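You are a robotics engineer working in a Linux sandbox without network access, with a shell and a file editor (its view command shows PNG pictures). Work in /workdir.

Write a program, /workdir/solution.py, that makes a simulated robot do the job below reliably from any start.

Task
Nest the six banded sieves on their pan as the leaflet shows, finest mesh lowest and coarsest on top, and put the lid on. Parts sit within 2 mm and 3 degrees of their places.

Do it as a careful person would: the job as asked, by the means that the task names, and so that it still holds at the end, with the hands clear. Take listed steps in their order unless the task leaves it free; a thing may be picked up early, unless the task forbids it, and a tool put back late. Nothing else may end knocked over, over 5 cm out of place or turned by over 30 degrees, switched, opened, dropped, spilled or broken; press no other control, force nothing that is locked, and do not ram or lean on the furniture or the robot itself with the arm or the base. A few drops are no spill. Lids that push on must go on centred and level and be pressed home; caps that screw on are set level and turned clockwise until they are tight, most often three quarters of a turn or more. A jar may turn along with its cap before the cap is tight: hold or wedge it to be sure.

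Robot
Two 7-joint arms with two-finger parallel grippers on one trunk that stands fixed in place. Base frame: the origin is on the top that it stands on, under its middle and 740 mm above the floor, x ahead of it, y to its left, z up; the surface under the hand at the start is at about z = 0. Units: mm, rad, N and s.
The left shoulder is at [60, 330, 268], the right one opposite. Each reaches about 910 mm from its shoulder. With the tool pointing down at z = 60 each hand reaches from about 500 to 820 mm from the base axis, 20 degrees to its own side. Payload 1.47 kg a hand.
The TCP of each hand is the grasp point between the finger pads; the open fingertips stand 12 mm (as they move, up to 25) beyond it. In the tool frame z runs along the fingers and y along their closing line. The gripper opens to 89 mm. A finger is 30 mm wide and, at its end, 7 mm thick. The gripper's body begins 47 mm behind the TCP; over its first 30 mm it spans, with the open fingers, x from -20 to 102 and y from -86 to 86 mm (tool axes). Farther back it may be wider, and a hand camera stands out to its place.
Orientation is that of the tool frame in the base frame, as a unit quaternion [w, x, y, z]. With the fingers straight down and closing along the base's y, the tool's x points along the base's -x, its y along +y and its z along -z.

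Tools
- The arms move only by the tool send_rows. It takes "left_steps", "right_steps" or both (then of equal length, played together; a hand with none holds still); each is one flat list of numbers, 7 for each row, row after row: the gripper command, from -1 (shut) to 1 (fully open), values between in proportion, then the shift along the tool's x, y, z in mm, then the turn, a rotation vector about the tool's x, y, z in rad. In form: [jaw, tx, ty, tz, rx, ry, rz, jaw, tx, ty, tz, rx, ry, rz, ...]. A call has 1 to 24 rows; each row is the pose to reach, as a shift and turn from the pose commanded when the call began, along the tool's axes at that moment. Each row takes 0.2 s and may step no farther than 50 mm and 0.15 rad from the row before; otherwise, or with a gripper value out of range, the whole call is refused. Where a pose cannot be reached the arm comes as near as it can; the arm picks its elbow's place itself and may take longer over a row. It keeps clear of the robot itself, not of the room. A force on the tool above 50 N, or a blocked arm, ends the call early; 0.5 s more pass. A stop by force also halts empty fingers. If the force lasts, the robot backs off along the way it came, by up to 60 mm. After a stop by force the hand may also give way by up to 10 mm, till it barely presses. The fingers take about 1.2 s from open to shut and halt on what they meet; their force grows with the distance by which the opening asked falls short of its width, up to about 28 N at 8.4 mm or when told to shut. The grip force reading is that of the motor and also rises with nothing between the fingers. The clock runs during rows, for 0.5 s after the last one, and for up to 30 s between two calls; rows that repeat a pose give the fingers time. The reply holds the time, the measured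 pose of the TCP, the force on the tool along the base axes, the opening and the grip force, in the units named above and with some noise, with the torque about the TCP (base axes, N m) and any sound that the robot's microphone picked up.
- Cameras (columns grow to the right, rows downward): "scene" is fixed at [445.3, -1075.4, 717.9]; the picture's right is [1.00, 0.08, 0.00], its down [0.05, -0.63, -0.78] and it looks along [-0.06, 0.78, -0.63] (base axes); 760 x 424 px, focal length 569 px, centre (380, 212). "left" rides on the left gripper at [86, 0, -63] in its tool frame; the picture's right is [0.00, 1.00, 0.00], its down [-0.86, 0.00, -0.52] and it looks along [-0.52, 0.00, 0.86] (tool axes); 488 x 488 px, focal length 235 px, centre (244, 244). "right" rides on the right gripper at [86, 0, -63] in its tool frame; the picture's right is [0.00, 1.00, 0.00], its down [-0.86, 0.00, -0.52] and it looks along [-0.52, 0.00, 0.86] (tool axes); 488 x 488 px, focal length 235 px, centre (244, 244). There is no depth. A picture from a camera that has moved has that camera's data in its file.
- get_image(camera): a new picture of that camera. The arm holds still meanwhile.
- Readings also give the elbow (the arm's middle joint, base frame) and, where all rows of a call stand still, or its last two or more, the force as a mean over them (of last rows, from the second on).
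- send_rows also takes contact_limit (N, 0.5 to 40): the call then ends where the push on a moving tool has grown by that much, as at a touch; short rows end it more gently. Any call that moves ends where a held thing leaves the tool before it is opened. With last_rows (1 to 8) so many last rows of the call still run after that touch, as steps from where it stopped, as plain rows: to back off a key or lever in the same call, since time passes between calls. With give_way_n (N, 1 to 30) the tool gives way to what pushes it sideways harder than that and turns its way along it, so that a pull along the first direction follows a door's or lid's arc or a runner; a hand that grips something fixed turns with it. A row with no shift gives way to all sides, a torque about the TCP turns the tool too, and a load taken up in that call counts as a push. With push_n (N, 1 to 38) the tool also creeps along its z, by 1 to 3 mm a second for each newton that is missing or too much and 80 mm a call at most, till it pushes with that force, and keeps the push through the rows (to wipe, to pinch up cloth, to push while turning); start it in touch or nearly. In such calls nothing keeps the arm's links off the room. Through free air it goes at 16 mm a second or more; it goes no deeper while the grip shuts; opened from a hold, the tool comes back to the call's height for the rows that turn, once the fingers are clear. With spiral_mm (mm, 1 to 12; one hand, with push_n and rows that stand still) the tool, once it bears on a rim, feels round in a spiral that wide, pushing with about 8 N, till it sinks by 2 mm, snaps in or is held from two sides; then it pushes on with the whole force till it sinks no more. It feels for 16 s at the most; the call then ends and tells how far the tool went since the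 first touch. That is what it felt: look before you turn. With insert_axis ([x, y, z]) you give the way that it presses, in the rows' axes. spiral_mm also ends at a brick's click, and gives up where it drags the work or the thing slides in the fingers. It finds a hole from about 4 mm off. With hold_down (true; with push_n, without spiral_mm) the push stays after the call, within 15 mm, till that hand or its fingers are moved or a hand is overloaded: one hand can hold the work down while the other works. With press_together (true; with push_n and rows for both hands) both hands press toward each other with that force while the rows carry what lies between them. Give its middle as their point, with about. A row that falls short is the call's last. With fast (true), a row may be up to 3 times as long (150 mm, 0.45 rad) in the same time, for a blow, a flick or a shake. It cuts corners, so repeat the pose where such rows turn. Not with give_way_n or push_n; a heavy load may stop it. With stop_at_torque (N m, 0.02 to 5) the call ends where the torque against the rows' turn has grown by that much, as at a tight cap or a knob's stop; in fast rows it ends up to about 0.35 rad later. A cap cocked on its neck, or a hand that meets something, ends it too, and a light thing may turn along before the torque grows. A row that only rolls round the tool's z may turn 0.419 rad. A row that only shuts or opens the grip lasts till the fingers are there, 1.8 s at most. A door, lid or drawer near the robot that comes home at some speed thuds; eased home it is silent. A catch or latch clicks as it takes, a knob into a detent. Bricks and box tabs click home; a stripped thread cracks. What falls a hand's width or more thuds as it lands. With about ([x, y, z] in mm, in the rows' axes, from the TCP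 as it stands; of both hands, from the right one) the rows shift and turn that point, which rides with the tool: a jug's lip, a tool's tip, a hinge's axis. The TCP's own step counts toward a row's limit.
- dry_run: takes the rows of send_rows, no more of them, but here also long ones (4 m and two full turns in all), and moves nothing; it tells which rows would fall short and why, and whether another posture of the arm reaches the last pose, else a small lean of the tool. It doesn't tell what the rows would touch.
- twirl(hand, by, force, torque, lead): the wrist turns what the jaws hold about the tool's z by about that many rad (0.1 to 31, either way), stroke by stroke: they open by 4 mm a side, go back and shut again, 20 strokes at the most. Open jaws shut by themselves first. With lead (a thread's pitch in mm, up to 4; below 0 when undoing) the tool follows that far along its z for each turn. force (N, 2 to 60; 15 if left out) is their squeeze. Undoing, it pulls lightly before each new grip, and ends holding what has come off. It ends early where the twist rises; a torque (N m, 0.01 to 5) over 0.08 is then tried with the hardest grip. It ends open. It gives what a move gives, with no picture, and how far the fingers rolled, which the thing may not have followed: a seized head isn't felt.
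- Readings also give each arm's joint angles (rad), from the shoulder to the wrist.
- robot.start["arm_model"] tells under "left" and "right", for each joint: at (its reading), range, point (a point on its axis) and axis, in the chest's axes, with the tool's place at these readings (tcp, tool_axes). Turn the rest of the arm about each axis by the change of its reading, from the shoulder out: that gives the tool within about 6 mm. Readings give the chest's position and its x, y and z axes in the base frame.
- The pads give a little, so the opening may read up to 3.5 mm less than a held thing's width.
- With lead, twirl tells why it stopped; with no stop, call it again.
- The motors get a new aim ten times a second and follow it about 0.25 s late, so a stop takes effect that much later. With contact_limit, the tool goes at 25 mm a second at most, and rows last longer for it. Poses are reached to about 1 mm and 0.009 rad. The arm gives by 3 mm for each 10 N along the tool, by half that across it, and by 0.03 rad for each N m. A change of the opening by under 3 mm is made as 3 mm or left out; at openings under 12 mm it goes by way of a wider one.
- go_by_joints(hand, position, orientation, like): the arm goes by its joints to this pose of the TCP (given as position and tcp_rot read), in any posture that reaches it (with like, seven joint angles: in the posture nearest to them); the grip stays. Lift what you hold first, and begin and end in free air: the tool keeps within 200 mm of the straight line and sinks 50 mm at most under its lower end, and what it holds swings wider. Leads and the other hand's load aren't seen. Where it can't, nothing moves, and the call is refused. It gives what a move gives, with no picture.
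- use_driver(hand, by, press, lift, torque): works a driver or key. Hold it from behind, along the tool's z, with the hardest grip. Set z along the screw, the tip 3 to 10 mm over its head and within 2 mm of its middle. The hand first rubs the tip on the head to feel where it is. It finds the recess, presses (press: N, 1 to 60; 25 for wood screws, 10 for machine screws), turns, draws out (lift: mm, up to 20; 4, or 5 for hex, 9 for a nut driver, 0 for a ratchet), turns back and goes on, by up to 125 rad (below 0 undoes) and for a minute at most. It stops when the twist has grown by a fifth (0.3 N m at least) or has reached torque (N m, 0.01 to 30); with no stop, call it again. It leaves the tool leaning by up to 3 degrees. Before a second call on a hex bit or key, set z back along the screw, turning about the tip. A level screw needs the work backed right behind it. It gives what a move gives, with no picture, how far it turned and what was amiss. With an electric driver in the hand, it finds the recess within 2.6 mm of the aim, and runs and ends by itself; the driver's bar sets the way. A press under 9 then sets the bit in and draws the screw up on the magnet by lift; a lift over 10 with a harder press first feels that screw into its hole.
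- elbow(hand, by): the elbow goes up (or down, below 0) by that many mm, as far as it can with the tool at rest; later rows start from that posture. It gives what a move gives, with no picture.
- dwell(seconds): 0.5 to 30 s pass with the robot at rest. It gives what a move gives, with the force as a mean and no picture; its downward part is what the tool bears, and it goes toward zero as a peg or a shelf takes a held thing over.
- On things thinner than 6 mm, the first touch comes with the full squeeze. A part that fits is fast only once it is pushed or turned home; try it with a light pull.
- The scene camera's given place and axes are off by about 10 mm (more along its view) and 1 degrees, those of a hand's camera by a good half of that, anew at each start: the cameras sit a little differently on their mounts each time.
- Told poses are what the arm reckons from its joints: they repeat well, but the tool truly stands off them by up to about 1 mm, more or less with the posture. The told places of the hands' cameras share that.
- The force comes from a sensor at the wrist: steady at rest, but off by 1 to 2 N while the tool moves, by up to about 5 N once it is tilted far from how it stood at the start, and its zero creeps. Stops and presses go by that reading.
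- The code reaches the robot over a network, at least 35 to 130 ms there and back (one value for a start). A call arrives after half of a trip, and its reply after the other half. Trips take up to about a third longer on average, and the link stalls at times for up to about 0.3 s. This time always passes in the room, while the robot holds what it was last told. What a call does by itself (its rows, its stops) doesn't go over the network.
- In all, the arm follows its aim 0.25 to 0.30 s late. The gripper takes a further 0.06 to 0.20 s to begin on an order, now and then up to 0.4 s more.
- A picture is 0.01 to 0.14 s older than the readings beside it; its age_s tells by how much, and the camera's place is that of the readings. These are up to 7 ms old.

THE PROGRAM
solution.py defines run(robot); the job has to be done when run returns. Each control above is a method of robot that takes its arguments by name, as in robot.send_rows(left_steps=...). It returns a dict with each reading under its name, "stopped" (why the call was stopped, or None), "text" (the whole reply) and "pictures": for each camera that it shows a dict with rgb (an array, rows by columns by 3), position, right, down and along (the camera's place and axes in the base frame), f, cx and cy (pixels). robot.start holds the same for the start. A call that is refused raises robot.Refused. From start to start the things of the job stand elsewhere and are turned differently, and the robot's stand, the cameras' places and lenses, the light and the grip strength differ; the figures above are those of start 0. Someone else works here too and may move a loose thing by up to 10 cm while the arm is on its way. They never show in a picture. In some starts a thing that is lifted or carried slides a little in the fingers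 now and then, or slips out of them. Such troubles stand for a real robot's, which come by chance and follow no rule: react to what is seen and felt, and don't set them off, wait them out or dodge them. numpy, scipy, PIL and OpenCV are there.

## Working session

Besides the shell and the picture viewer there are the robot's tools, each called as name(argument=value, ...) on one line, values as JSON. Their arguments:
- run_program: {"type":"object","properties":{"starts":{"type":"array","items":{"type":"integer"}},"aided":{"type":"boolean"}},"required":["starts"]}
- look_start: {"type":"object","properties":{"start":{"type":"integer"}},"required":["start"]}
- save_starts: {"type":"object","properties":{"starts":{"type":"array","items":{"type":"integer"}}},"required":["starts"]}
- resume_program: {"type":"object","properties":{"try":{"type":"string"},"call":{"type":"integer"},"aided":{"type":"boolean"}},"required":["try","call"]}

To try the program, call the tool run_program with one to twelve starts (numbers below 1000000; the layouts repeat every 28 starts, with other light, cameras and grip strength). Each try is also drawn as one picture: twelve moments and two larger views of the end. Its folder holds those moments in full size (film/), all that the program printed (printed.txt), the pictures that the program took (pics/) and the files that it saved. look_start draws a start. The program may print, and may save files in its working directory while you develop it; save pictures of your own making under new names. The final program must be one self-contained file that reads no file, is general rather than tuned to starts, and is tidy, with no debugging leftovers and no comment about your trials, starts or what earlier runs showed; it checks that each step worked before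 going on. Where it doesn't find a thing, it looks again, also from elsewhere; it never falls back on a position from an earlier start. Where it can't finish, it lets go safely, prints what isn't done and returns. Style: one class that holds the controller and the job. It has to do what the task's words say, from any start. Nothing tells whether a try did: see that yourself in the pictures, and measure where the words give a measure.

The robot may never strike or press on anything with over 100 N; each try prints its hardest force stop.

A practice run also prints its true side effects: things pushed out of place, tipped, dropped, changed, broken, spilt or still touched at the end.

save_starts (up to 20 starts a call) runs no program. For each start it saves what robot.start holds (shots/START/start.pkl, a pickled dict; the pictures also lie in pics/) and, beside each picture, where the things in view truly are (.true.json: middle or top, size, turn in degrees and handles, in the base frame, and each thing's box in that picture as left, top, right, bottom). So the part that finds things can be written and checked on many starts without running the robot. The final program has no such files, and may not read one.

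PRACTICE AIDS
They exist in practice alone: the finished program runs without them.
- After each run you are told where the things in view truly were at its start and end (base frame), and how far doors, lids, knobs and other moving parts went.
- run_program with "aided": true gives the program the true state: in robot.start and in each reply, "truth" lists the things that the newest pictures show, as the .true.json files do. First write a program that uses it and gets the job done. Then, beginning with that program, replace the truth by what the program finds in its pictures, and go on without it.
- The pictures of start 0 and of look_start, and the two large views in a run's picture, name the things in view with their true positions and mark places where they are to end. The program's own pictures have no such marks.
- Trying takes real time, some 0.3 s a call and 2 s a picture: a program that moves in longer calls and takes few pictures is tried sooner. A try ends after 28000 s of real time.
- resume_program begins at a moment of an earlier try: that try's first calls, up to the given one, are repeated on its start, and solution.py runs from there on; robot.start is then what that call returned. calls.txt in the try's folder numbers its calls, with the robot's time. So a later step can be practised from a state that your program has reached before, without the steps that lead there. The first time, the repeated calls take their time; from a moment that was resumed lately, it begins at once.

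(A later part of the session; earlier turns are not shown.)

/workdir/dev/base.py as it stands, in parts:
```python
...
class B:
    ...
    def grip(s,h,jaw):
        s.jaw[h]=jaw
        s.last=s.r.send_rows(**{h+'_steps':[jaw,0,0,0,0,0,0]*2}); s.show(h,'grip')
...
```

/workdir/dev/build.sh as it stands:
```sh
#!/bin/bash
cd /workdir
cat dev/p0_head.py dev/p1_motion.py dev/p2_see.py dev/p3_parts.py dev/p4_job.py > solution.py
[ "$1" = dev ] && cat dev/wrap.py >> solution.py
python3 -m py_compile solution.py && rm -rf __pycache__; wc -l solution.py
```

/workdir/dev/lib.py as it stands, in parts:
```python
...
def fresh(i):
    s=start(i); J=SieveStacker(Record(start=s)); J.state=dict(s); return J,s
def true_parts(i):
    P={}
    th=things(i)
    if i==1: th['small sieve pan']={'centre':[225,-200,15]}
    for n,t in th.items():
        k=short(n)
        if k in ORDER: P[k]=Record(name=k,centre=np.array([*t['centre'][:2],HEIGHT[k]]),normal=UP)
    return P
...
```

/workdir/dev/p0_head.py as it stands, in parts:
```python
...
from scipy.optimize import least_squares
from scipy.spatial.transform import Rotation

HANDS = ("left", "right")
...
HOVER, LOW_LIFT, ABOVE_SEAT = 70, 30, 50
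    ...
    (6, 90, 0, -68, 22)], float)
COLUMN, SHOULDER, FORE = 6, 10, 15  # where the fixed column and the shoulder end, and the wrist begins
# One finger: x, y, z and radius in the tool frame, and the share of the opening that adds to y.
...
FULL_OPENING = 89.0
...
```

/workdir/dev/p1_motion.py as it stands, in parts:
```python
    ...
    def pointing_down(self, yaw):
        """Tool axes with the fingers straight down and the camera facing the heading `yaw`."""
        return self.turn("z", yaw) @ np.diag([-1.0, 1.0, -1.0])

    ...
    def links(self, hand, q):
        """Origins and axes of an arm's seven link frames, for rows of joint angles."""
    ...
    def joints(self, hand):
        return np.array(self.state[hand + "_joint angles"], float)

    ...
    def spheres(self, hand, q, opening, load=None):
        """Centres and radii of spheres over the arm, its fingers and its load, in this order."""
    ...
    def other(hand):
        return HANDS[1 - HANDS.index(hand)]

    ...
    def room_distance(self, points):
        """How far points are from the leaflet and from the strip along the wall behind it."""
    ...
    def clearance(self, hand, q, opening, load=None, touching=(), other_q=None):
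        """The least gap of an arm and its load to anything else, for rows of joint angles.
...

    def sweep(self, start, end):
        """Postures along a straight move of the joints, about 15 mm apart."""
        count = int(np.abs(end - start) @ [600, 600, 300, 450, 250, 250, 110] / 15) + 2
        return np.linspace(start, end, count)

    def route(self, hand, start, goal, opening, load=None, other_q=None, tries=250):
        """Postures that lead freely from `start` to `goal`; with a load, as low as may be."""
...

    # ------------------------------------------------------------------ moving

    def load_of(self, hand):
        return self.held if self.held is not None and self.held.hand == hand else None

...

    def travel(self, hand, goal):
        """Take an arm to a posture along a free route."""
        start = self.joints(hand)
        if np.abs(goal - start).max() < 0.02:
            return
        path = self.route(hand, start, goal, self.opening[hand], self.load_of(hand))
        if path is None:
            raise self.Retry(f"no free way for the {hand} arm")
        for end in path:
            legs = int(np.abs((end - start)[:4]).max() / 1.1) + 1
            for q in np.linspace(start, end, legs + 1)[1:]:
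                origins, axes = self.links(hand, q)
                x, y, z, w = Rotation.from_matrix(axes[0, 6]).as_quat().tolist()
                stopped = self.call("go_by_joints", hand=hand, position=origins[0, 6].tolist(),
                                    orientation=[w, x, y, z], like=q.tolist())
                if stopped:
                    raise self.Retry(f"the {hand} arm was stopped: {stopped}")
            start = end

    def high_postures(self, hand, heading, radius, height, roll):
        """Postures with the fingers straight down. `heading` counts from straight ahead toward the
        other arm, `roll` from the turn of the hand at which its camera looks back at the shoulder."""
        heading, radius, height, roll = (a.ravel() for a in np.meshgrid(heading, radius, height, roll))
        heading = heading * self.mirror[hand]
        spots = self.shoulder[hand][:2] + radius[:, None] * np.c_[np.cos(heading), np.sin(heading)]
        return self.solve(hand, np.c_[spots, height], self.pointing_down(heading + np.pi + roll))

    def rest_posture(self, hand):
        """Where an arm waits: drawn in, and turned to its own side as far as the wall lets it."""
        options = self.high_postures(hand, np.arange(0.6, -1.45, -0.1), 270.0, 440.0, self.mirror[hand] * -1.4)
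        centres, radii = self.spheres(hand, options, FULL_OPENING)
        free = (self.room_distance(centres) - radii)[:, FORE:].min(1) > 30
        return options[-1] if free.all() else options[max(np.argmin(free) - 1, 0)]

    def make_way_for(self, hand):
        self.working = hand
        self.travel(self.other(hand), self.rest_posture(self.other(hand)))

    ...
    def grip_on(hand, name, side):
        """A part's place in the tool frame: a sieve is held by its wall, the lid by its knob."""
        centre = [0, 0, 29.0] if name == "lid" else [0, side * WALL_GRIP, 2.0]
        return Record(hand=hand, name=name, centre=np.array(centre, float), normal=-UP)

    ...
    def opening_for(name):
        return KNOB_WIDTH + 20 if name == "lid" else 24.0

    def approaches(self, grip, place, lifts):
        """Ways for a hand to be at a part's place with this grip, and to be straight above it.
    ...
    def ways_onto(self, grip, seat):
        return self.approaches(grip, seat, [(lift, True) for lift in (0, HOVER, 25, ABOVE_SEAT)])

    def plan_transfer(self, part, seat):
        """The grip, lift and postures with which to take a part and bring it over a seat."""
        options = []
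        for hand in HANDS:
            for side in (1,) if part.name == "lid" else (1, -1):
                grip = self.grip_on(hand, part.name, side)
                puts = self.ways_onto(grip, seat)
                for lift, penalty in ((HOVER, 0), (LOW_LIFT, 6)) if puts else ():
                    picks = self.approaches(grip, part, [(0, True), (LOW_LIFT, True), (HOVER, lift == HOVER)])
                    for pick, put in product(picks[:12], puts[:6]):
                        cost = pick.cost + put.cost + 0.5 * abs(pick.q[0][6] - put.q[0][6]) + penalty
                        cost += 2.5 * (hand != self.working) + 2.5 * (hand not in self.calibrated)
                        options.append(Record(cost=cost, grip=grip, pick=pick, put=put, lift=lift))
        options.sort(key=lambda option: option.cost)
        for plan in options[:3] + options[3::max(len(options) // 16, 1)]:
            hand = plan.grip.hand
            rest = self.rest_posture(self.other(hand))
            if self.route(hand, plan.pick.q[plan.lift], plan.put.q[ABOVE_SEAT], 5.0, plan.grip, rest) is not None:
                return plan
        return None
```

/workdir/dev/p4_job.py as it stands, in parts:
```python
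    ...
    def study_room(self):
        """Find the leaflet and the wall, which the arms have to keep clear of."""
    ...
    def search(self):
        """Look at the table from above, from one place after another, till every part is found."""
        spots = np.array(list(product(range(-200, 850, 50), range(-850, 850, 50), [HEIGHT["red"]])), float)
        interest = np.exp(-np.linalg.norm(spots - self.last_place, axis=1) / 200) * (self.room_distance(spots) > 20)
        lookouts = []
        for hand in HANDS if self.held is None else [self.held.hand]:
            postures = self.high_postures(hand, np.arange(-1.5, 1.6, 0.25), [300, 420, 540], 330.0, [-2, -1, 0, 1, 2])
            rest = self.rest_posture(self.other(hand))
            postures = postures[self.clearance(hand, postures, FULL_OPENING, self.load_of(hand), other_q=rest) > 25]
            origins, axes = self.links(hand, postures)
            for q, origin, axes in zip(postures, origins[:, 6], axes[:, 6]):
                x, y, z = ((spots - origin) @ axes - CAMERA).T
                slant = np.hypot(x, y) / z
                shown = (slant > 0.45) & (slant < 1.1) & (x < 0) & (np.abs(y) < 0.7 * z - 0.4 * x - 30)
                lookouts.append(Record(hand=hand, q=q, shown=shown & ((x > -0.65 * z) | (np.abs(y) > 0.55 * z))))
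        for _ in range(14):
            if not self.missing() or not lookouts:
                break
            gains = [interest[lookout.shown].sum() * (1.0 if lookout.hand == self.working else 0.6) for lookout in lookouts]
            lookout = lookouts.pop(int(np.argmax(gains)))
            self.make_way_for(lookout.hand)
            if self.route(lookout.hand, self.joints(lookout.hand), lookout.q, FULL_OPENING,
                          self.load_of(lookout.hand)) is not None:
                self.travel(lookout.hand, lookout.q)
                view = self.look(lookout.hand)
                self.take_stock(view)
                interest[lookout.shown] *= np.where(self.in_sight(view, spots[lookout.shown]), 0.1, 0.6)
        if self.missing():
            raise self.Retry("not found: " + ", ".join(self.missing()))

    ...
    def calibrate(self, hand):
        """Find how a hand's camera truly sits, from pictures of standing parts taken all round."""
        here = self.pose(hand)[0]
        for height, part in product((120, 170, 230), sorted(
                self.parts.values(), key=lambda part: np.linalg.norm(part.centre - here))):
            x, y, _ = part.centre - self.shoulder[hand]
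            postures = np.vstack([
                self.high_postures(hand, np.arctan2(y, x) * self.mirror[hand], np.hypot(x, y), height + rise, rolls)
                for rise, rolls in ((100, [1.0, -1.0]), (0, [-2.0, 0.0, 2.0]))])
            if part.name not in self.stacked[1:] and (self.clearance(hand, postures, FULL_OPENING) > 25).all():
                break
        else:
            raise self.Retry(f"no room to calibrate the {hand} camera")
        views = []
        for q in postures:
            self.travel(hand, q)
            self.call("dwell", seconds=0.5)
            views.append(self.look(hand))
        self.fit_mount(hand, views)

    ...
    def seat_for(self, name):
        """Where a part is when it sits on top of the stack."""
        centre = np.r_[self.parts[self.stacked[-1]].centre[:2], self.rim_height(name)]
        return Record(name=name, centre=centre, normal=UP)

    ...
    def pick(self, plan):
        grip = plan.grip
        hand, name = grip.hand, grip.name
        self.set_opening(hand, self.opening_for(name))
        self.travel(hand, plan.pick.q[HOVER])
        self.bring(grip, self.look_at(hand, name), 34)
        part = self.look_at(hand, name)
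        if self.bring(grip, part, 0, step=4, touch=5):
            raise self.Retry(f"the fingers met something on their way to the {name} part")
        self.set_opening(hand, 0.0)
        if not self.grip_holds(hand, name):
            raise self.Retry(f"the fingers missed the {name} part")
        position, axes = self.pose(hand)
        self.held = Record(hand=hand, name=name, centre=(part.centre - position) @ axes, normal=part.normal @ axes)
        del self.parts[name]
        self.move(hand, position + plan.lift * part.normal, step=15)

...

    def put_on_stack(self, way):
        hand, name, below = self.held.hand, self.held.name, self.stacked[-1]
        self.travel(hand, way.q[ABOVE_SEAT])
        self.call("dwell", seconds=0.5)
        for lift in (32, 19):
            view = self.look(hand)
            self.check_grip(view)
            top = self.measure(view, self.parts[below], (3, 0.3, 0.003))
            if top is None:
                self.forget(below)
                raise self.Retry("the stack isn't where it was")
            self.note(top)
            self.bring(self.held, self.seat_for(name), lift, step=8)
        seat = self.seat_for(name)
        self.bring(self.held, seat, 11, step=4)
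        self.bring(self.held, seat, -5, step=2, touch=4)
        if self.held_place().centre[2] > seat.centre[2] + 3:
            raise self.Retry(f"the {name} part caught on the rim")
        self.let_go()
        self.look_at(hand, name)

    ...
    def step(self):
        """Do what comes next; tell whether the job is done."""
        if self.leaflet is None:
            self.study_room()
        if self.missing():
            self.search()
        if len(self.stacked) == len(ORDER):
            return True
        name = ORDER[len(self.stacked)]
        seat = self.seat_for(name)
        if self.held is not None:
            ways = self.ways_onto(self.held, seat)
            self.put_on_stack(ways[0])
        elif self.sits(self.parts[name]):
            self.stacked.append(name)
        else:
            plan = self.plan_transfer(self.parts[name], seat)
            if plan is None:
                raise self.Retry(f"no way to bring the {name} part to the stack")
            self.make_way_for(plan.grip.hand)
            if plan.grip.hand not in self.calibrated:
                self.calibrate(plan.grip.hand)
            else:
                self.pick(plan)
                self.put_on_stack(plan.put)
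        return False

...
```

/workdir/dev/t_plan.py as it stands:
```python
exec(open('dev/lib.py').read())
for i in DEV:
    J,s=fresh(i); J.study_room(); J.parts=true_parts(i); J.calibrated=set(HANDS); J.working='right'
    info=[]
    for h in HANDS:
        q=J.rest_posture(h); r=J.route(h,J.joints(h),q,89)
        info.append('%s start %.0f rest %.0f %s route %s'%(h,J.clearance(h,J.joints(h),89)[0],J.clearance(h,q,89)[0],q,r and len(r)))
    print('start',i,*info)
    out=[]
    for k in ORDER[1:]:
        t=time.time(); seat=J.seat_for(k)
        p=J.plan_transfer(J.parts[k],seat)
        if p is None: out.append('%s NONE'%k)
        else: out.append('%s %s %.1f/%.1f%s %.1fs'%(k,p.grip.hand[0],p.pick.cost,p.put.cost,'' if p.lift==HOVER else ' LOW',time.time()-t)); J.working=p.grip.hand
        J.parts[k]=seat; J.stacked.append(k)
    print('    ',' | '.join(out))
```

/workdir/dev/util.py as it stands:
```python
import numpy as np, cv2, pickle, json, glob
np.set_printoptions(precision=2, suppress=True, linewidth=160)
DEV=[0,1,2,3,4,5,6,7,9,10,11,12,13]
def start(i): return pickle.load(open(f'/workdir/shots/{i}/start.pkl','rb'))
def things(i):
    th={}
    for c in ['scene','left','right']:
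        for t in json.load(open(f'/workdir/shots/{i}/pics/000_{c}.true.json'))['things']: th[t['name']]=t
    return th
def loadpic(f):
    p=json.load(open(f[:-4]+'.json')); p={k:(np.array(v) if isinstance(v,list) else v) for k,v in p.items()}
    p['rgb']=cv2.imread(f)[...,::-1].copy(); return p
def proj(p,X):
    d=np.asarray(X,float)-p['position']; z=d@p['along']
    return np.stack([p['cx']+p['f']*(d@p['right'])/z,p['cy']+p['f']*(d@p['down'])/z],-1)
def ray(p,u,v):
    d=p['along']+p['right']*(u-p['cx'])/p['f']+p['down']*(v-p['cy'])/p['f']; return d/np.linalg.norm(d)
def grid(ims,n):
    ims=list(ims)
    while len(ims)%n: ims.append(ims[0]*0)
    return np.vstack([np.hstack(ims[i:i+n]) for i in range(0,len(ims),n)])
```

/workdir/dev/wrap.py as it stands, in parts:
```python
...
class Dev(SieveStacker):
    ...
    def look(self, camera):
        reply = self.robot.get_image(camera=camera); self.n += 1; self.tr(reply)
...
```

```bash
cd /workdir && cat > dev/t3.py <<'EOF'
exec(open('dev/lib.py').read())
J,s=fresh(3); J.study_room(); J.parts=true_parts(3); J.calibrated=set(HANDS); J.working='right'
print({k:p.centre[:2] for k,p in J.parts.items()},J.wall,J.leaflet)
J.parts['red']=J.seat_for('red'); J.stacked.append('red')
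part=J.parts['blue']; seat=J.seat_for('blue')
for h in HANDS:
  for side in (1,-1):
    g=J.grip_on(h,'blue',side)
    a=J.approaches(g,part,[(0,True),(30,True),(70,True)]); b=J.ways_onto(g,seat)
    print(h,side,len(a),a and (a[0].cost,a[0].q[70]),len(b),b and (b[0].cost,b[0].q[50]))
    if a and b: print('  route',[J.route(h,a[0].q[70],b[0].q[50],5,g,J.rest_posture(J.other(h))) is not None for _ in range(6)])
J,s=fresh(11); J.study_room()
for q in (J.joints('left'),J.rest_posture('left')):
    c,r=J.spheres('left',q,89); d=J.room_distance(c[0])-r; print(q,[(int(k),c[0][k].round(),d[k].round()) for k in np.argsort(d)[:3]],J.wall)
EOF
python3 dev/t3.py
```

```text
{'red': array([402., -50.]), 'blue': array([-140.,  190.]), 'yellow': array([ 280., -204.]), 'green': array([148., 214.]), 'white': array([ 334., -384.]), 'black': array([277.,  60.]), 'lid': array([ 560., -131.]), 'pan': array([159., -53.])} namespace(normal=array([0.74, 0.68, 0.  ]), distance=np.float64(599.9783241191235), score=np.float64(17.10974016123913)) namespace(origin=array([351.28, 127.62,   0.  ]), back=array([0.71, 0.7 , 0.  ]), across=array([ 0.7 , -0.71,  0.  ]), score=np.float64(0.5518711846831275))
left 1 71 (np.float64(1.6455877812065687), array([ 2.4 , -0.47,  0.  ,  2.85,  0.  ,  0.75, -0.91])) 58 (np.float64(1.8795673387760312), array([ 1.19, -0.16, -0.  ,  2.48, -0.  ,  0.82,  0.14]))
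  route [False, False, False, False, False, False]
left -1 74 (np.float64(1.6453667509372218), array([ 2.66, -0.47, -0.  ,  2.85, -0.  ,  0.75,  0.91])) 49 (np.float64(1.9186413752987872), array([ 1.44, -0.07,  0.  ,  2.39,  0.  ,  0.83,  0.39]))
  route [False, False, False, False, False, False]
right 1 6 (np.float64(5.42681762831927), array([ 0.94,  0.53,  1.06,  2.02, -0.58,  0.93, -1.53])) 138 (np.float64(2.1895267184782354), array([ 1.32, -0.34, -0.  ,  2.65, -0.  ,  0.83,  0.97]))
  route [False, False, False, False, False, False]
right -1 6 (np.float64(5.197215656581489), array([ 0.94,  0.54,  1.05,  2.  , -0.58,  0.94,  1.42])) 145 (np.float64(1.8977090554036335), array([ 1.06, -0.48, -0.  ,  2.76, -0.  ,  0.86, -0.16]))
  route [False, False, False, False, False, False]
[ 0.39  0.33  0.34  1.42 -0.11  1.42 -2.41] [(12, array([295., 276., 570.]), np.float64(-28.0)), (11, array([233., 316., 521.]), np.float64(-14.0)), (17, array([487.,  73., 553.]), np.float64(-9.0))] namespace(normal=array([0.69, 0.72, 0.  ]), distance=np.float64(510.54936919433607), score=np.float64(21.040306942180546))
[ 0.6  -0.61 -0.    1.96 -0.    1.79  1.4 ] [(28, array([346., 242., 508.]), np.float64(-6.0)), (17, array([251., 266., 687.]), np.float64(17.0)), (16, array([213., 304., 675.]), np.float64(26.0))] namespace(normal=array([0.69, 0.72, 0.  ]), distance=np.float64(510.54936919433607), score=np.float64(21.040306942180546))
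```

```bash
cd /workdir && python3 - <<'EOF'
s=open('dev/p1_motion.py').read()
a=s.index('    def sweep(self'); b=s.index('    # ------------------------------------------------------------------ moving')
s=s[:a]+'''    def route(self, hand, start, goal, opening, load=None, other_q=None):
        """Postures that lead freely from `start` to `goal` by straight moves of the joints, or None."""
        def gaps(q):
            return self.clearance(hand, q, opening, load, other_q=other_q)

        def free(first, last):
            steps = np.linspace(first, last, int(np.abs(last - first) @ LEVERS / 15) + 2)
            near_ends = np.abs(steps[:, None] - ends) @ LEVERS / 15 + end_gaps - 1.5  # these may be tight
            needed = np.minimum(near_ends.min(1), wanted)
            return (gaps(steps[::5]) >= needed[::5]).all() and (gaps(steps) >= needed).all()

        ends = np.array([start, goal])
        end_gaps = gaps(ends)
        tool = self.links(hand, ends)[0][:, 6]
        radius, heading = np.hypot(*(tool - self.shoulder[hand])[:, :2].T), ends[:, 0] + ends[:, 2] * np.cos(ends[:, 1])
        for wanted, count, wide in ((18, 150, 0.4), (18, 500, 1.0), (10, 900, 1.0)):
            if free(start, goal):
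                return [goal]
            share, chance = self.random.uniform(-0.1, 1.1, count), wide * self.random.normal(size=(4, count))
            vias = self.high_postures(
                hand, np.interp(share, [0, 1], heading) + 0.2 * chance[0],
                np.clip(np.interp(share, [0, 1], radius) + 120 * chance[1], 180, 690),
                np.interp(share, [0, 1], tool[:, 2]) + 150 * np.abs(chance[2]),
                np.interp(share, [0, 1], ends[:, 6]) + chance[3])
            nodes = np.vstack([ends, vias[gaps(vias) >= wanted][:300]])
            costs = (np.abs(nodes[:, None] - nodes) @ LEVERS) ** 2 + 3e4
            tested = set()
            for _ in range(150):
                previous = dijkstra(costs, indices=1, return_predecessors=True)[1]
                path = [0]
                while previous[path[-1]] >= 0:
                    path.append(previous[path[-1]])
                blocked = [leg for leg in zip(path, path[1:]) if leg not in tested and not free(*nodes[list(leg)])]
                tested.update(zip(path, path[1:]))
                if len(path) == 1:
                    break
                if not blocked:
                    way = [0]
                    while way[-1] < len(path) - 1:
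                        way.append(next(i for i in range(len(path) - 1, way[-1], -1)
                                        if i == way[-1] + 1 or free(nodes[path[way[-1]]], nodes[path[i]])))
                    return [nodes[path[i]] for i in way[1:]]
                for first, last in blocked:
                    costs[first, last] = costs[last, first] = np.inf
        return None

'''+s[b:]
s=s.replace('''        other arm, `roll` from the turn of the hand at which its camera looks back at the shoulder."""
        heading, radius, height, roll = (a.ravel() for a in np.meshgrid(heading, radius, height, roll))
        heading = heading * self.mirror[hand]
''','''        other arm, `roll` from the turn of the hand at which its camera looks back at the shoulder."""
        heading, radius, height, roll = np.broadcast_arrays(heading, radius, height, roll)
        heading, roll = heading * self.mirror[hand], roll * self.mirror[hand]
''').replace("self.pointing_down(heading + np.pi + roll))","self.pointing_down(heading + np.pi - roll))")
s=s.replace("270.0, 440.0, self.mirror[hand] * -1.4)","270.0, 440.0, -1.4)")
open('dev/p1_motion.py','w').write(s)
s=open('dev/p4_job.py').read()
s=s.replace('''            postures = self.high_postures(hand, np.arange(-1.5, 1.6, 0.25), [300, 420, 540], 330.0, [-2, -1, 0, 1, 2])
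''','''            postures = self.high_postures(hand, *np.transpose(list(product(
                np.arange(-1.5, 2.6, 0.25), (300, 420, 540), [330], range(-2, 3)))))
''')
s=s.replace('''            postures = np.vstack([
                self.high_postures(hand, np.arctan2(y, x) * self.mirror[hand], np.hypot(x, y), height + rise, rolls)
                for rise, rolls in ((100, [1.0, -1.0]), (0, [-2.0, 0.0, 2.0]))])
''','''            postures = self.high_postures(hand, np.arctan2(y, x) * self.mirror[hand], np.hypot(x, y),
                                          height + np.array([100, 100, 0, 0, 0]), [1, -1, -2, 0, 2])
''')
open('dev/p4_job.py','w').write(s)
s=open('dev/p0_head.py').read()
s=s.replace("from scipy.spatial","from scipy.sparse.csgraph import dijkstra\nfrom scipy.spatial")
s=s.replace("COLUMN, SHOULDER, FORE","LEVERS = np.array([600, 600, 300, 450, 250, 250, 110])  # about how far each joint moves things, per rad\nCOLUMN, SHOULDER, FORE")
open('dev/p0_head.py','w').write(s)
EOF
cat > dev/t4.py <<'EOF'
exec(open('dev/lib.py').read())
J,s=fresh(3)
for h in HANDS: print(J.high_postures(h,[0.5,-1],400,300,[1,-.5]))
EOF
python3 dev/t4.py; python3 dev/t3.py | head -12; python3 dev/t_plan.py | cut -c1-200
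```

```text
[[ 0.5  -0.27  0.    2.11  0.    1.3   1.  ]
 [-1.   -0.27  0.    2.11  0.    1.3  -0.5 ]]
[[ 0.5  -0.27 -0.    2.11  0.    1.3   1.  ]
 [-1.   -0.27  0.    2.11  0.    1.3  -0.5 ]]
{'red': array([402., -50.]), 'blue': array([-140.,  190.]), 'yellow': array([ 280., -204.]), 'green': array([148., 214.]), 'white': array([ 334., -384.]), 'black': array([277.,  60.]), 'lid': array([ 560., -131.]), 'pan': array([159., -53.])} namespace(normal=array([0.74, 0.68, 0.  ]), distance=np.float64(599.9783241191235), score=np.float64(17.10974016123913)) namespace(origin=array([351.28, 127.62,   0.  ]), back=array([0.71, 0.7 , 0.  ]), across=array([ 0.7 , -0.71,  0.  ]), score=np.float64(0.5518711846831275))
left 1 71 (np.float64(1.6455877812065687), array([ 2.4 , -0.47,  0.  ,  2.85,  0.  ,  0.75, -0.91])) 58 (np.float64(1.8795673387760312), array([ 1.19, -0.16, -0.  ,  2.48, -0.  ,  0.82,  0.14]))
  route [False, False, False, False, False, False]
left -1 74 (np.float64(1.6453667509372218), array([ 2.66, -0.47, -0.  ,  2.85, -0.  ,  0.75,  0.91])) 49 (np.float64(1.9186413752987872), array([ 1.44, -0.07,  0.  ,  2.39,  0.  ,  0.83,  0.39]))
  route [False, False, False, False, True, False]
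right 1 6 (np.float64(5.42681762831927), array([ 0.94,  0.53,  1.06,  2.02, -0.58,  0.93, -1.53])) 138 (np.float64(2.1895267184782354), array([ 1.32, -0.34, -0.  ,  2.65, -0.  ,  0.83,  0.97]))
  route [True, True, True, True, True, True]
right -1 6 (np.float64(5.480293425904741), array([ 0.94,  0.54,  1.05,  2.  , -0.58,  0.94,  1.42])) 145 (np.float64(1.8977090554036335), array([ 1.06, -0.48, -0.  ,  2.76, -0.  ,  0.86, -0.16]))
  route [True, True, True, True, True, True]
[ 0.39  0.33  0.34  1.42 -0.11  1.42 -2.41] [(12, array([295., 276., 570.]), np.float64(-28.0)), (11, array([233., 316., 521.]), np.float64(-14.0)), (17, array([487.,  73., 553.]), np.float64(-9.0))] namespace(normal=array([0.69, 0.72, 0.  ]), distance=np.float64(510.54936919433607), score=np.float64(21.040306942180546))
[ 0.6  -0.61 -0.    1.96 -0.    1.79 -1.4 ] [(17, array([251., 266., 687.]), np.float64(17.0)), (16, array([213., 304., 675.]), np.float64(26.0)), (12, array([ 45., 437., 611.]), np.float64(30.0))] namespace(normal=array([0.69, 0.72, 0.  ]), distance=np.float64(510.54936919433607), score=np.float64(21.040306942180546))
start 0 left start 93 rest 47 [ 0.4  -0.61  0.    1.96  0.    1.78 -1.4 ] route 1 right start 168 rest 149 [-1.4  -0.61 -0.    1.96 -0.    1.78 -1.4 ] route 1
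     red r 1.4/1.4 0.2s | blue r 5.2/1.4 0.2s | yellow r 2.5/1.4 0.2s | green r 2.6/1.4 0.2s | white r 1.4/1.4 0.2s | black r 1.9/1.4 0.2s | lid r 1.4/1.4 0.1s
start 1 left start 103 rest 149 [-1.4  -0.61 -0.    1.96 -0.    1.78 -1.4 ] route 1 right start 181 rest 149 [-1.4  -0.61 -0.    1.96 -0.    1.78 -1.4 ] route 1
     red r 1.5/2.5 0.1s | blue r 1.4/2.1 0.2s | yellow r 1.7/1.6 0.2s | green r 1.4/1.4 0.2s | white r 1.9/1.4 0.2s | black r 6.4/1.4 0.2s | lid r 1.4/1.4 0.1s
start 2 left start 83 rest 38 [ 0.3  -0.61 -0.    1.96 -0.    1.78 -1.4 ] route 1 right start 195 rest 149 [-1.4  -0.61 -0.    1.96 -0.    1.78 -1.4 ] route 1
     red r 1.4/1.5 0.2s | blue r 2.5/1.5 0.2s | yellow r 1.4/1.4 0.2s | green r 1.7/1.4 0.2s | white r 1.4/1.4 0.2s | black r 1.4/1.4 0.2s | lid r 1.5/1.4 0.1s
start 3 left start 93 rest 50 [ 0.3  -0.61  0.    1.97  0.    1.78 -1.4 ] route 1 right start 93 rest 149 [-1.4  -0.61 -0.    1.97 -0.    1.78 -1.4 ] route 1
     red r 2.3/1.9 0.2s | blue l 1.8/2.0 9.8s | yellow l 1.4/1.9 0.2s | green r 3.9/1.7 0.1s | white r 1.4/1.4 0.2s | black r 1.8/1.4 0.2s | lid r 1.4/1.4 0.1s
start 4 left start 192 rest 149 [-1.4  -0.61 -0.    1.96 -0.    1.78 -1.4 ] route 1 right start 174 rest 149 [-1.4  -0.61 -0.    1.96 -0.    1.78 -1.4 ] route 1
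     red r 1.7/2.5 0.1s | blue r 1.6/2.0 0.2s | yellow r 6.0/1.6 0.1s | green r 1.4/1.4 0.2s | white r 1.9/1.4 0.2s | black r 1.4/1.4 0.2s | lid r 1.4/1.4 0.1s
start 5 left start 128 rest 149 [-1.4  -0.61 -0.    1.96 -0.    1.79 -1.4 ] route 1 right start 181 rest 149 [-1.4  -0.61 -0.    1.96 -0.    1.79 -1.4 ] route 1
     red r 1.5/2.5 0.1s | blue r 2.3/1.7 0.2s | yellow r 2.5/1.4 0.2s | green r 1.4/1.4 0.2s | white r 3.2/1.4 0.2s | black r 1.4/1.4 0.2s | lid r 1.4/1.4 0.1s
start 6 left start 147 rest 149 [-1.4  -0.61  0.    1.97  0.    1.78 -1.4 ] route 1 right start 172 rest 149 [-1.4  -0.61 -0.    1.97 -0.    1.78 -1.4 ] route 1
     red r 1.4/1.4 0.2s | blue r 1.8/1.4 0.2s | yellow r 3.5/1.4 0.2s | green r 1.8/1.4 0.2s | white r 3.3/1.4 0.1s | black r 1.5/1.4 0.2s | lid r 1.4/1.4 0.1s
start 7 left start 191 rest 149 [-1.4  -0.61 -0.    1.96 -0.    1.79 -1.4 ] route 1 right start 191 rest 149 [-1.4  -0.61 -0.    1.96 -0.    1.79 -1.4 ] route 1
     red r 2.7/2.0 0.1s | blue r 1.5/1.6 0.2s | yellow r 1.4/1.4 0.2s | green r 1.4/1.4 0.2s | white r 1.4/1.4 0.2s | black r 1.4/1.4 0.2s | lid r 1.4/1.4 0.1s
start 9 left start 85 rest 49 [ 0.3  -0.61 -0.    1.96 -0.    1.78 -1.4 ] route 1 right start 184 rest 149 [-1.4  -0.61 -0.    1.96 -0.    1.78 -1.4 ] route 1
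     red r 1.8/2.7 0.2s | blue r 3.3/1.8 0.2s | yellow r 2.7/1.4 0.2s | green r 1.6/1.4 0.2s | white r 1.9/1.4 0.2s | black l 3.2/1.4 0.2s | lid l 1.4/1.4 0.1s
start 10 left start 142 rest 149 [-1.4  -0.61 -0.    1.96 -0.    1.78 -1.4 ] route 1 right start 126 rest 149 [-1.4  -0.61 -0.    1.96 -0.    1.78 -1.4 ] route 1
     red r 3.0/2.3 0.1s | blue r 1.5/1.6 0.2s | yellow r 1.7/1.5 0.2s | green r 2.8/1.4 0.2s | white r 1.5/1.4 0.2s | black r 1.5/1.4 0.2s | lid r 2.9/1.4 0.1s
start 11 left start -28 rest 17 [ 0.6  -0.61 -0.    1.96 -0.    1.79 -1.4 ] route 1 right start 176 rest 149 [-1.4  -0.61 -0.    1.96 -0.    1.79 -1.4 ] route 1
     red r 1.4/1.6 0.2s | blue r 3.7/1.6 0.2s | yellow r 1.4/1.4 0.2s | green r 3.1/1.4 0.2s | white r 1.4/1.4 0.2s | black r 5.8/1.4 0.2s | lid r 1.4/1.4 0.1s
start 12 left start 85 rest 149 [-1.4  -0.61 -0.    1.96 -0.    1.78 -1.4 ] route 1 right start 115 rest 149 [-1.4  -0.61 -0.    1.96 -0.    1.78 -1.4 ] route 1
     red r 1.6/1.4 0.2s | blue r 3.3/1.4 0.2s | yellow r 1.4/1.4 0.2s | green r 1.8/1.4 0.2s | white r 5.7/1.4 0.2s | black r 1.7/1.4 0.3s | lid r 1.4/1.4 0.1s
start 13 left start 148 rest 149 [-1.4  -0.61  0.    1.96  0.    1.78 -1.4 ] route 1 right start 185 rest 149 [-1.4  -0.61 -0.    1.96 -0.    1.78 -1.4 ] route 1
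     red r 1.8/2.0 0.1s | blue r 3.0/1.7 LOW 0.2s | yellow r 2.5/1.6 0.2s | green r 1.4/1.4 0.2s | white r 1.4/1.4 0.2s | black r 1.4/1.4 0.2s | lid r 1.8/1.4 0.1s
```

```bash
cd /workdir && python3 - <<'EOF'
s=open('dev/p1_motion.py').read()
s=s.replace('''    def route(self, hand, start, goal, opening, load=None, other_q=None):
        """Postures that lead freely from `start` to `goal` by straight moves of the joints, or None."""
''','''    def route(self, hand, start, goal, opening, load=None, other_q=None, effort=3, known=None):
        """Postures that lead freely from `start` to `goal` by straight moves of the joints, or None.

        `known` is such a route that was found earlier; it is kept if it is still free.
        """
''')
s=s.replace('''        for wanted, count, wide in ((18, 150, 0.4), (18, 500, 1.0), (10, 900, 1.0)):
''','''        wanted = 7
        if known and all(free(first, last) for first, last in zip([start, *known], known)):
            return known
        for wanted, count, wide in ((18, 150, 0.4), (18, 500, 1.0), (10, 900, 1.0))[:effort]:
''')
s=s.replace('''    def travel(self, hand, goal):''','''    def travel(self, hand, goal, known=None):''')
s=s.replace("self.opening[hand], self.load_of(hand))\n        if path is None","self.opening[hand], self.load_of(hand), known=known)\n        if path is None")
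a=s.index("        for plan in options[:3] + options")
s=s[:a]+'''        for effort, plan in product((1, 3), options[:2] + options[2::max(len(options) // 10, 1)]):
            hand = plan.grip.hand
            rest = self.rest_posture(self.other(hand))
            plan.carry = self.route(hand, plan.pick.q[plan.lift], plan.put.q[ABOVE_SEAT], 5.0, plan.grip, rest, effort)
            plan.reach = plan.carry and self.route(
                hand, self.joints(hand), plan.pick.q[HOVER], self.opening_for(part.name), None, rest, effort)
            if plan.reach:
                return plan
        return None

'''
open('dev/p1_motion.py','w').write(s)
s=open('dev/p4_job.py').read()
s=s.replace("self.travel(hand, plan.pick.q[HOVER])","self.travel(hand, plan.pick.q[HOVER], plan.reach)")
s=s.replace("def put_on_stack(self, way):","def put_on_stack(self, way, known=None):").replace("self.travel(hand, way.q[ABOVE_SEAT])","self.travel(hand, way.q[ABOVE_SEAT], known)")
s=s.replace("self.put_on_stack(plan.put)","self.put_on_stack(plan.put, plan.carry)")
s=s.replace('''            self.make_way_for(lookout.hand)
            if self.route(lookout.hand, self.joints(lookout.hand), lookout.q, FULL_OPENING,
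                          self.load_of(lookout.hand)) is not None:
                self.travel(lookout.hand, lookout.q)
                view = self.look(lookout.hand)
''','''            hand = lookout.hand
            way = self.route(hand, self.joints(hand), lookout.q, FULL_OPENING, self.load_of(hand),
                             self.rest_posture(self.other(hand)), effort=1)
            if way:
                self.make_way_for(hand)
                self.travel(hand, lookout.q, way)
                view = self.look(hand)
''')
open('dev/p4_job.py','w').write(s)
EOF
python3 dev/t_plan.py | grep -A1 -E "start (3|9|11|13) " | cut -c1-200; dev/build.sh dev
```

```text
start 3 left start 93 rest 50 [ 0.3  -0.61  0.    1.97  0.    1.78 -1.4 ] route 1 right start 93 rest 149 [-1.4  -0.61 -0.    1.97 -0.    1.78 -1.4 ] route 1
     red r 2.3/1.9 0.2s | blue l 2.3/1.9 11.8s | yellow l 1.4/1.9 0.2s | green r 3.9/1.7 0.1s | white r 1.4/1.4 0.2s | black r 1.8/1.4 0.2s | lid r 1.4/1.4 0.1s
--
start 9 left start 85 rest 49 [ 0.3  -0.61 -0.    1.96 -0.    1.78 -1.4 ] route 1 right start 184 rest 149 [-1.4  -0.61 -0.    1.96 -0.    1.78 -1.4 ] route 1
     red r 1.8/2.7 0.2s | blue r 3.3/1.8 0.2s | yellow r 2.7/1.4 0.2s | green r 1.6/1.4 0.2s | white r 1.9/1.4 0.2s | black l 3.2/1.4 0.2s | lid l 1.4/1.4 0.1s
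--
start 11 left start -28 rest 17 [ 0.6  -0.61 -0.    1.96 -0.    1.79 -1.4 ] route 1 right start 176 rest 149 [-1.4  -0.61 -0.    1.96 -0.    1.79 -1.4 ] route 1
     red r 1.4/1.6 0.2s | blue r 3.7/1.6 0.3s | yellow r 1.4/1.4 0.1s | green r 3.1/1.4 0.2s | white r 1.4/1.4 0.1s | black r 5.8/1.4 0.2s | lid r 1.4/1.4 0.1s
--
start 13 left start 148 rest 149 [-1.4  -0.61  0.    1.96  0.    1.78 -1.4 ] route 1 right start 185 rest 149 [-1.4  -0.61 -0.    1.96 -0.    1.78 -1.4 ] route 1
     red r 1.8/2.0 0.1s | blue r 3.0/1.7 LOW 0.2s | yellow r 2.5/1.6 0.2s | green r 1.4/1.4 0.2s | white r 1.4/1.4 0.2s | black r 1.4/1.4 0.2s | lid r 1.8/1.4 0.1s
1097 solution.py
```

run_program(starts=[0,5,13], aided=true)

```text
start 0: the program ran to its end; ended at 225 s after 178 calls; force stops 0; side effects: none; picture: runs/006_start0/film.png
truly, at the start (base frame, mm): red-banded sieve middle [496.0, -139.0, 19.0], turned -85.0 degrees; blue-banded sieve middle [112.0, 80.0, 19.0], turned 132.0 degrees; yellow-banded sieve middle [270.0, -344.0, 19.0], turned 49.0 degrees; green-banded sieve middle [392.0, -9.0, 19.0], turned 32.0 degrees; white-banded sieve middle [392.0, -559.0, 19.0], turned 40.0 degrees; black-banded sieve middle [166.0, -76.0, 19.0], turned -73.0 degrees; small sieve lid middle [678.0, -406.0, 17.0], turned 113.0 degrees; sieve stack leaflet middle [581.0, 65.0, 133.0], turned -43.0 degrees; small sieve pan middle [301.0, -194.0, 15.0], turned -45.0 degrees
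truly, at the end (base frame, mm): red-banded sieve middle [303.0, -196.0, 41.0], turned -85.0 degrees; blue-banded sieve middle [303.0, -196.0, 71.0], turned 73.0 degrees; yellow-banded sieve middle [303.0, -195.0, 102.0], turned 59.0 degrees; green-banded sieve middle [303.0, -195.0, 133.0], turned 12.0 degrees; white-banded sieve middle [303.0, -195.0, 163.0], turned 100.0 degrees; black-banded sieve middle [302.0, -195.0, 194.0], turned -116.0 degrees; small sieve lid middle [302.0, -195.0, 222.0], turned 153.0 degrees; small sieve pan middle [303.0, -196.0, 15.0], turned -43.0 degrees; sealed sample jar middle [311.0, 410.0, 57.0], turned -25.0 degrees; sieve stack leaflet middle [581.0, 65.0, 133.0], turned -43.0 degrees
6 go_b r p[516.7, -241.5, 264.5] q[-0.001, 0.996, 0.086, -0.004] F[0.5, 0.3, -0.8] o21.6 J[ 0.06 -0.03  0.13  1.97  0.01  1.21  0.01] JERR 0.14  
 #168 t214.2 go_b r p[301.0, -195.8, 292.3] q[0.002, 0.966, 0.258, -0.001] F[0.6, 0.1, -1.0] o21.6 J[ 0.49 -0.7   0.01  2.46  0.01  1.39 -0.02] JERR 0.01  
 #169 t215.3 dwel r p[301.5, -195.7, 292.3] q[0.002, 0.966, 0.257, -0.001] F[0.5, 0.3, -0.9] o21.6 J[ 0.49 -0.7   0.02  2.46  0.01  1.39 -0.02]  
 #170 look right
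    held lid c[ 301.8  -195.97  262.97] tilt[ 0.63 -0.45] seen 0.00 found 0.00 TRUE [302.0, -195.0, 270.0] tilt 1 err [-0.14 -1.01 -1.53]
      in tool [ 0.21  0.28 29.33] [0.15 0.89]
    note black c[ 301.7  -195.97  212.43] tilt[0.05 0.27] seen 0.31 found 1.00 TRUE [302.0, -196.0, 194.0] tilt 1 err [-0.31 -0.06 -0.57]
 #171 t216.7 send r p[301.4, -195.9, 273.9] q[0.003, 0.966, 0.258, 0.004] F[0.6, 0.4, -1.0] o21.6 J[ 0.49 -0.71  0.02  2.52  0.01  1.33 -0.02]  
 #172 look right
    held lid c[ 302.11 -195.82  244.71] tilt[-0.05 -0.6 ] seen 0.00 found 0.00 TRUE [302.0, -195.0, 252.0] tilt 1 err [ 0.1  -0.88 -1.79]
      in tool [ 0.47  0.06 29.19] [0.02 0.94]
    note black c[ 301.79 -195.81  212.43] tilt[0.05 0.28] seen 0.23 found 1.00 TRUE [302.0, -196.0, 194.0] tilt 1 err [-0.22  0.1  -0.57]
 #173 t218.0 send r p[300.8, -195.5, 261.5] q[0.007, 0.966, 0.258, 0.003] F[0.6, 0.1, -1.0] o21.6 J[ 0.49 -0.71  0.03  2.55  0.    1.3  -0.01]  
 #174 t219.4 send r p[301.3, -196.0, 252.7] q[0.011, 0.966, 0.258, 0.001] F[0.4, 0.2, -1.0] o21.6 J[ 0.49 -0.7   0.03  2.57 -0.    1.28 -0.01]  
 #175 t221.4 send r p[301.7, -194.9, 243.8] q[0.01, 0.966, 0.258, 0.001] F[0.4, 0.0, 0.5] o21.6 J[ 0.49 -0.7   0.03  2.59  0.    1.25 -0.01] stopped in row 8 (right hand): the force on the tool changed by as much as was asked; the commanded pose now lies on the row's line, as far along as the tool got 
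    release lid c[ 302.34 -195.26  214.61] tilt[0.08 0.27] seen 0.00 found 0.00 TRUE [302.0, -195.0, 252.0] tilt 1 err [  0.35  -0.24 -31.89]
 #176 t222.8 send r p[301.6, -194.9, 243.7] q[0.009, 0.966, 0.258, 0.0] F[0.7, 0.7, 0.0] o41.8 J[ 0.49 -0.7   0.03  2.59  0.    1.25 -0.01]  
 #177 t224.6 send r p[300.6, -195.5, 313.9] q[0.008, 0.966, 0.258, 0.002] F[0.6, 0.0, -0.1] o41.8 J[ 0.48 -0.7   0.03  2.4   0.    1.45 -0.02]  
 #178 look right
    note lid c[ 301.97 -195.39  215.03] tilt[0.68 0.04] seen 1.00 found 1.00 TRUE [302.0, -195.0, 222.0] tilt 1 err [ 0.04 -0.39 -1.47]
The sieves are nested on their pan, with the lid on.

start 5: the program ran to its end; ended at 815 s after 700 calls; force stops 0; side effects: none; picture: runs/006_start5/film.png
truly, at the start (base frame, mm): red-banded sieve middle [428.0, -296.0, 19.0], turned 101.0 degrees; blue-banded sieve middle [405.0, -28.0, 19.0], turned -173.0 degrees; yellow-banded sieve middle [290.0, -180.0, 19.0], turned -91.0 degrees; green-banded sieve middle [370.0, 163.0, 19.0], turned -148.0 degrees; white-banded sieve middle [235.0, -361.0, 19.0], turned -91.0 degrees; black-banded sieve middle [214.0, 116.0, 19.0], turned -113.0 degrees; small sieve lid middle [376.0, -449.0, 17.0], turned -118.0 degrees; sieve stack leaflet middle [614.0, 12.0, 133.0], turned -92.0 degrees; small sieve pan middle [275.0, -50.0, 15.0], turned -90.0 degrees
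truly, at the end (base frame, mm): red-banded sieve middle [276.0, -51.0, 42.0], turned 101.0 degrees; blue-banded sieve middle [276.0, -51.0, 72.0], turned 174.0 degrees; yellow-banded sieve middle [275.0, -51.0, 102.0], turned -95.0 degrees; green-banded sieve middle [274.0, -51.0, 132.0], turned 176.0 degrees; white-banded sieve middle [274.0, -52.0, 162.0], turned -71.0 degrees; black-banded sieve middle [272.0, -52.0, 194.0], turned -101.0 degrees; small sieve lid middle [272.0, -52.0, 221.0], turned -49.0 degrees; small sieve pan middle [275.0, -51.0, 15.0], turned -90.0 degrees; sieve stack leaflet middle [614.0, 12.0, 133.0], turned -92.0 degrees
03.9 send r p[272.5, -52.0, 314.0] q[-0.002, 0.906, 0.423, -0.008] F[0.4, -0.2, -1.5] o21.6 J[ 0.9  -0.43  0.01  2.2   0.01  1.38  0.04]  
 #690 t804.8 go_b r p[271.6, -52.7, 291.9] q[-0.001, 0.907, 0.422, -0.002] F[-0.1, -0.1, -1.6] o21.6 J[ 0.9  -0.44  0.01  2.28  0.01  1.3   0.04] JERR 0.02  
 #691 t805.8 dwel r p[271.5, -52.5, 292.3] q[-0.001, 0.907, 0.422, -0.002] F[0.2, -0.4, -1.3] o21.6 J[ 0.9  -0.44  0.01  2.28  0.01  1.3   0.04]  
 #692 look right
    held lid c[270.73 -52.77 262.74] tilt[-0.44 -0.07] seen 0.00 found 0.00 TRUE [271.0, -52.0, 269.0] tilt 2 err [-0.31 -0.78 -0.76]
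      in tool [-0.62 -0.31 29.57] [-0.49 -0.49]
    note black c[271.7  -52.75 213.08] tilt[-0.84 -0.06] seen 0.31 found 0.92 TRUE [272.0, -52.0, 194.0] tilt 1 err [-0.02 -0.73  0.08]
 #693 t807.3 send r p[272.4, -52.5, 273.8] q[-0.001, 0.907, 0.422, -0.002] F[-0.1, -0.3, -1.4] o21.6 J[ 0.9  -0.43  0.01  2.33  0.01  1.25  0.04]  
 #694 look right
    held lid c[271.97 -52.47 244.5 ] tilt[-0.44  0.02] seen 0.00 found 0.00 TRUE [273.0, -52.0, 251.0] tilt 2 err [-1.08 -0.47 -1.  ]
      in tool [-0.18 -0.25 29.3 ] [-0.43 -0.55]
    note black c[271.65 -52.42 213.11] tilt[-0.85 -0.08] seen 0.22 found 0.92 TRUE [272.0, -52.0, 194.0] tilt 1 err [-0.07 -0.39  0.11]
 #695 t808.8 send r p[272.6, -52.4, 261.5] q[-0.002, 0.907, 0.422, -0.007] F[0.1, 0.3, -1.5] o21.6 J[ 0.9  -0.42  0.01  2.35  0.01  1.22  0.03]  
 #696 t810.1 send r p[272.6, -52.6, 254.0] q[-0.002, 0.906, 0.423, -0.007] F[0.2, 0.2, -1.7] o21.6 J[ 0.9  -0.42  0.01  2.37  0.02  1.2   0.03]  
 #697 t812.2 send r p[272.5, -52.3, 244.0] q[-0.001, 0.907, 0.422, -0.005] F[0.1, -0.4, -0.1] o21.6 J[ 0.89 -0.41  0.02  2.4   0.02  1.17  0.03] stopped in row 8 (right hand): the force on the tool changed by as much as was asked; the commanded pose now lies on the row's line, as far along as the tool got 
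    release lid c[271.91 -52.35 214.7 ] tilt[-0.13  0.16] seen 0.00 found 0.00 TRUE [273.0, -52.0, 251.0] tilt 2 err [ -1.11  -0.33 -30.8 ]
 #698 t813.6 send r p[272.5, -52.3, 243.9] q[-0.001, 0.907, 0.422, -0.005] F[-0.1, 0.0, -0.6] o42.0 J[ 0.89 -0.41  0.02  2.4   0.02  1.17  0.03]  
 #699 t815.4 send r p[272.2, -52.9, 313.9] q[-0.003, 0.907, 0.422, -0.004] F[0.1, -0.2, -0.5] o42.0 J[ 0.89 -0.44  0.02  2.22  0.02  1.37  0.03]  
 #700 look right
    note lid c[271.81 -52.19 215.45] tilt[ 1.16 -0.15] seen 1.00 found 0.98 TRUE [272.0, -52.0, 221.0] tilt 1 err [-0.08 -0.2  -0.05]
The sieves are nested on their pan, with the lid on.

start 13: the program ran to its end; ended at 277 s after 190 calls; force stops 0; side effects: ss sieve3 is still touched; picture: runs/006_start13/film.png
truly, at the start (base frame, mm): red-banded sieve middle [421.0, -382.0, 19.0], turned -25.0 degrees; blue-banded sieve middle [127.0, 3.0, 19.0], turned 170.0 degrees; yellow-banded sieve middle [256.0, -404.0, 19.0], turned -76.0 degrees; green-banded sieve middle [338.0, -4.0, 19.0], turned -165.0 degrees; white-banded sieve middle [209.0, -552.0, 19.0], turned -108.0 degrees; black-banded sieve middle [409.0, -155.0, 19.0], turned 101.0 degrees; small sieve lid middle [534.0, -557.0, 17.0], turned -50.0 degrees; sieve stack leaflet middle [634.0, -150.0, 133.0], turned -95.0 degrees; small sieve pan middle [275.0, -250.0, 15.0], turned -90.0 degrees; sealed sample jar middle [710.0, 170.0, 57.0], turned -70.0 degrees
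truly, at the end (base frame, mm): red-banded sieve middle [275.0, -250.0, 42.0], turned 36.0 degrees; blue-banded sieve middle [275.0, -249.0, 73.0], turned 109.0 degrees; yellow-banded sieve middle [275.0, -249.0, 103.0], turned -50.0 degrees; green-banded sieve middle [274.0, -251.0, 178.0], turned 172.0 degrees; white-banded sieve middle [209.0, -552.0, 19.0], turned -108.0 degrees; black-banded sieve middle [409.0, -155.0, 19.0], turned 101.0 degrees; small sieve lid middle [534.0, -557.0, 17.0], turned -50.0 degrees; small sieve pan middle [275.0, -250.0, 15.0], turned -90.0 degrees; sieve stack leaflet middle [634.0, -150.0, 133.0], turned -95.0 degrees
2.82  0.    1.24 -0.04] JERR 0.00  
 #177 t261.2 dwel r p[281.9, -300.0, 203.0] q[-0.001, 0.996, 0.087, -0.001] F[0.3, 0.3, -1.2] o4.9 J[ 0.13 -0.92  0.    2.82  0.    1.24 -0.04]  
 #178 look right
    held green c[ 274.28 -250.11  194.46] tilt[-0.4  -1.18] seen 0.00 found 0.00 TRUE [275.0, -251.0, 177.0] tilt 0 err [-0.59  1.28 -1.53]
      in tool [  1.16 -50.44   8.65] [-0.7   0.97]
Trying again: the stack isn't where it was.
 #179 t262.3 go_b l p[106.4, 595.9, 439.8] q[0.002, 1.0, -0.002, -0.001] F[0.0, 0.0, 0.1] o88.8 J[-1.32 -0.6  -0.04  1.96 -0.02  1.79 -1.37] JERR 0.07  
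 #180 t264.0 go_b r p[279.2, -125.3, 330.0] q[0.0, 0.93, 0.366, 0.001] F[0.2, 0.2, -1.2] o4.9 J[ 0.75 -0.61  0.    2.29  0.    1.46 -0.  ] JERR 0.00  
 #181 look right
    note yellow c[ 274.28 -250.55  120.  ] tilt[0. 0.] seen 1.00 found 0.56 TRUE [275.0, -249.0, 103.0] tilt 1 err [-0.72 -1.55 -2.  ]
 #182 t267.6 go_b r p[281.6, -301.0, 207.8] q[0.002, 0.996, 0.087, 0.0] F[-0.1, 0.2, -1.6] o4.9 J[ 0.13 -0.92  0.    2.81  0.    1.26 -0.04] JERR 0.00  
 #183 t268.7 dwel r p[281.8, -300.6, 208.1] q[0.002, 0.996, 0.088, 0.0] F[0.3, 0.2, -1.2] o4.9 J[ 0.13 -0.92  0.01  2.81  0.    1.26 -0.04]  
 #184 look right
    held green c[ 274.13 -251.37  195.59] tilt[-0.7   0.25] seen 0.00 found 0.00 TRUE [274.0, -251.0, 178.0] tilt 1 err [ 0.36 -0.45 -1.41]
      in tool [  1.09 -49.86  12.31] [-0.66 -0.14]
Trying again: the stack isn't where it was.
 #185 t269.9 go_b l p[106.3, 595.9, 439.8] q[0.002, 1.0, -0.002, -0.001] F[0.1, 0.1, 0.0] o88.8 J[-1.32 -0.6  -0.04  1.96 -0.02  1.79 -1.37] JERR 0.07  
 #186 t271.6 go_b r p[279.2, -125.4, 330.2] q[-0.001, 0.93, 0.368, 0.001] F[0.2, 0.1, -1.2] o4.9 J[ 0.75 -0.61  0.    2.29  0.    1.46 -0.  ] JERR 0.00  
 #187 look right
    note yellow c[ 274.22 -250.74  120.  ] tilt[0. 0.] seen 1.00 found 0.55 TRUE [275.0, -249.0, 103.0] tilt 1 err [-0.78 -1.74 -2.  ]
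 #188 t275.2 go_b r p[281.8, -300.3, 212.3] q[0.0, 0.996, 0.088, -0.001] F[0.2, 0.3, -1.3] o4.9 J[ 0.13 -0.92  0.    2.79  0.    1.27 -0.04] JERR 0.00  
 #189 t276.3 dwel r p[281.9, -300.1, 212.0] q[-0.001, 0.996, 0.088, -0.001] F[0.1, 0.3, -1.3] o4.9 J[ 0.13 -0.92  0.    2.79  0.    1.27 -0.04]  
 #190 look right
    held green c[ 274.42 -251.04  196.51] tilt[-0.96  0.34] seen 0.00 found 0.00 TRUE [274.0, -251.0, 178.0] tilt 1 err [ 0.74 -0.15 -0.49]
      in tool [  1.27 -49.58  15.6 ] [-0.99 -0.63]
Trying again: the stack isn't where it was.
Not done: green, white, black, lid not on the stack.
```

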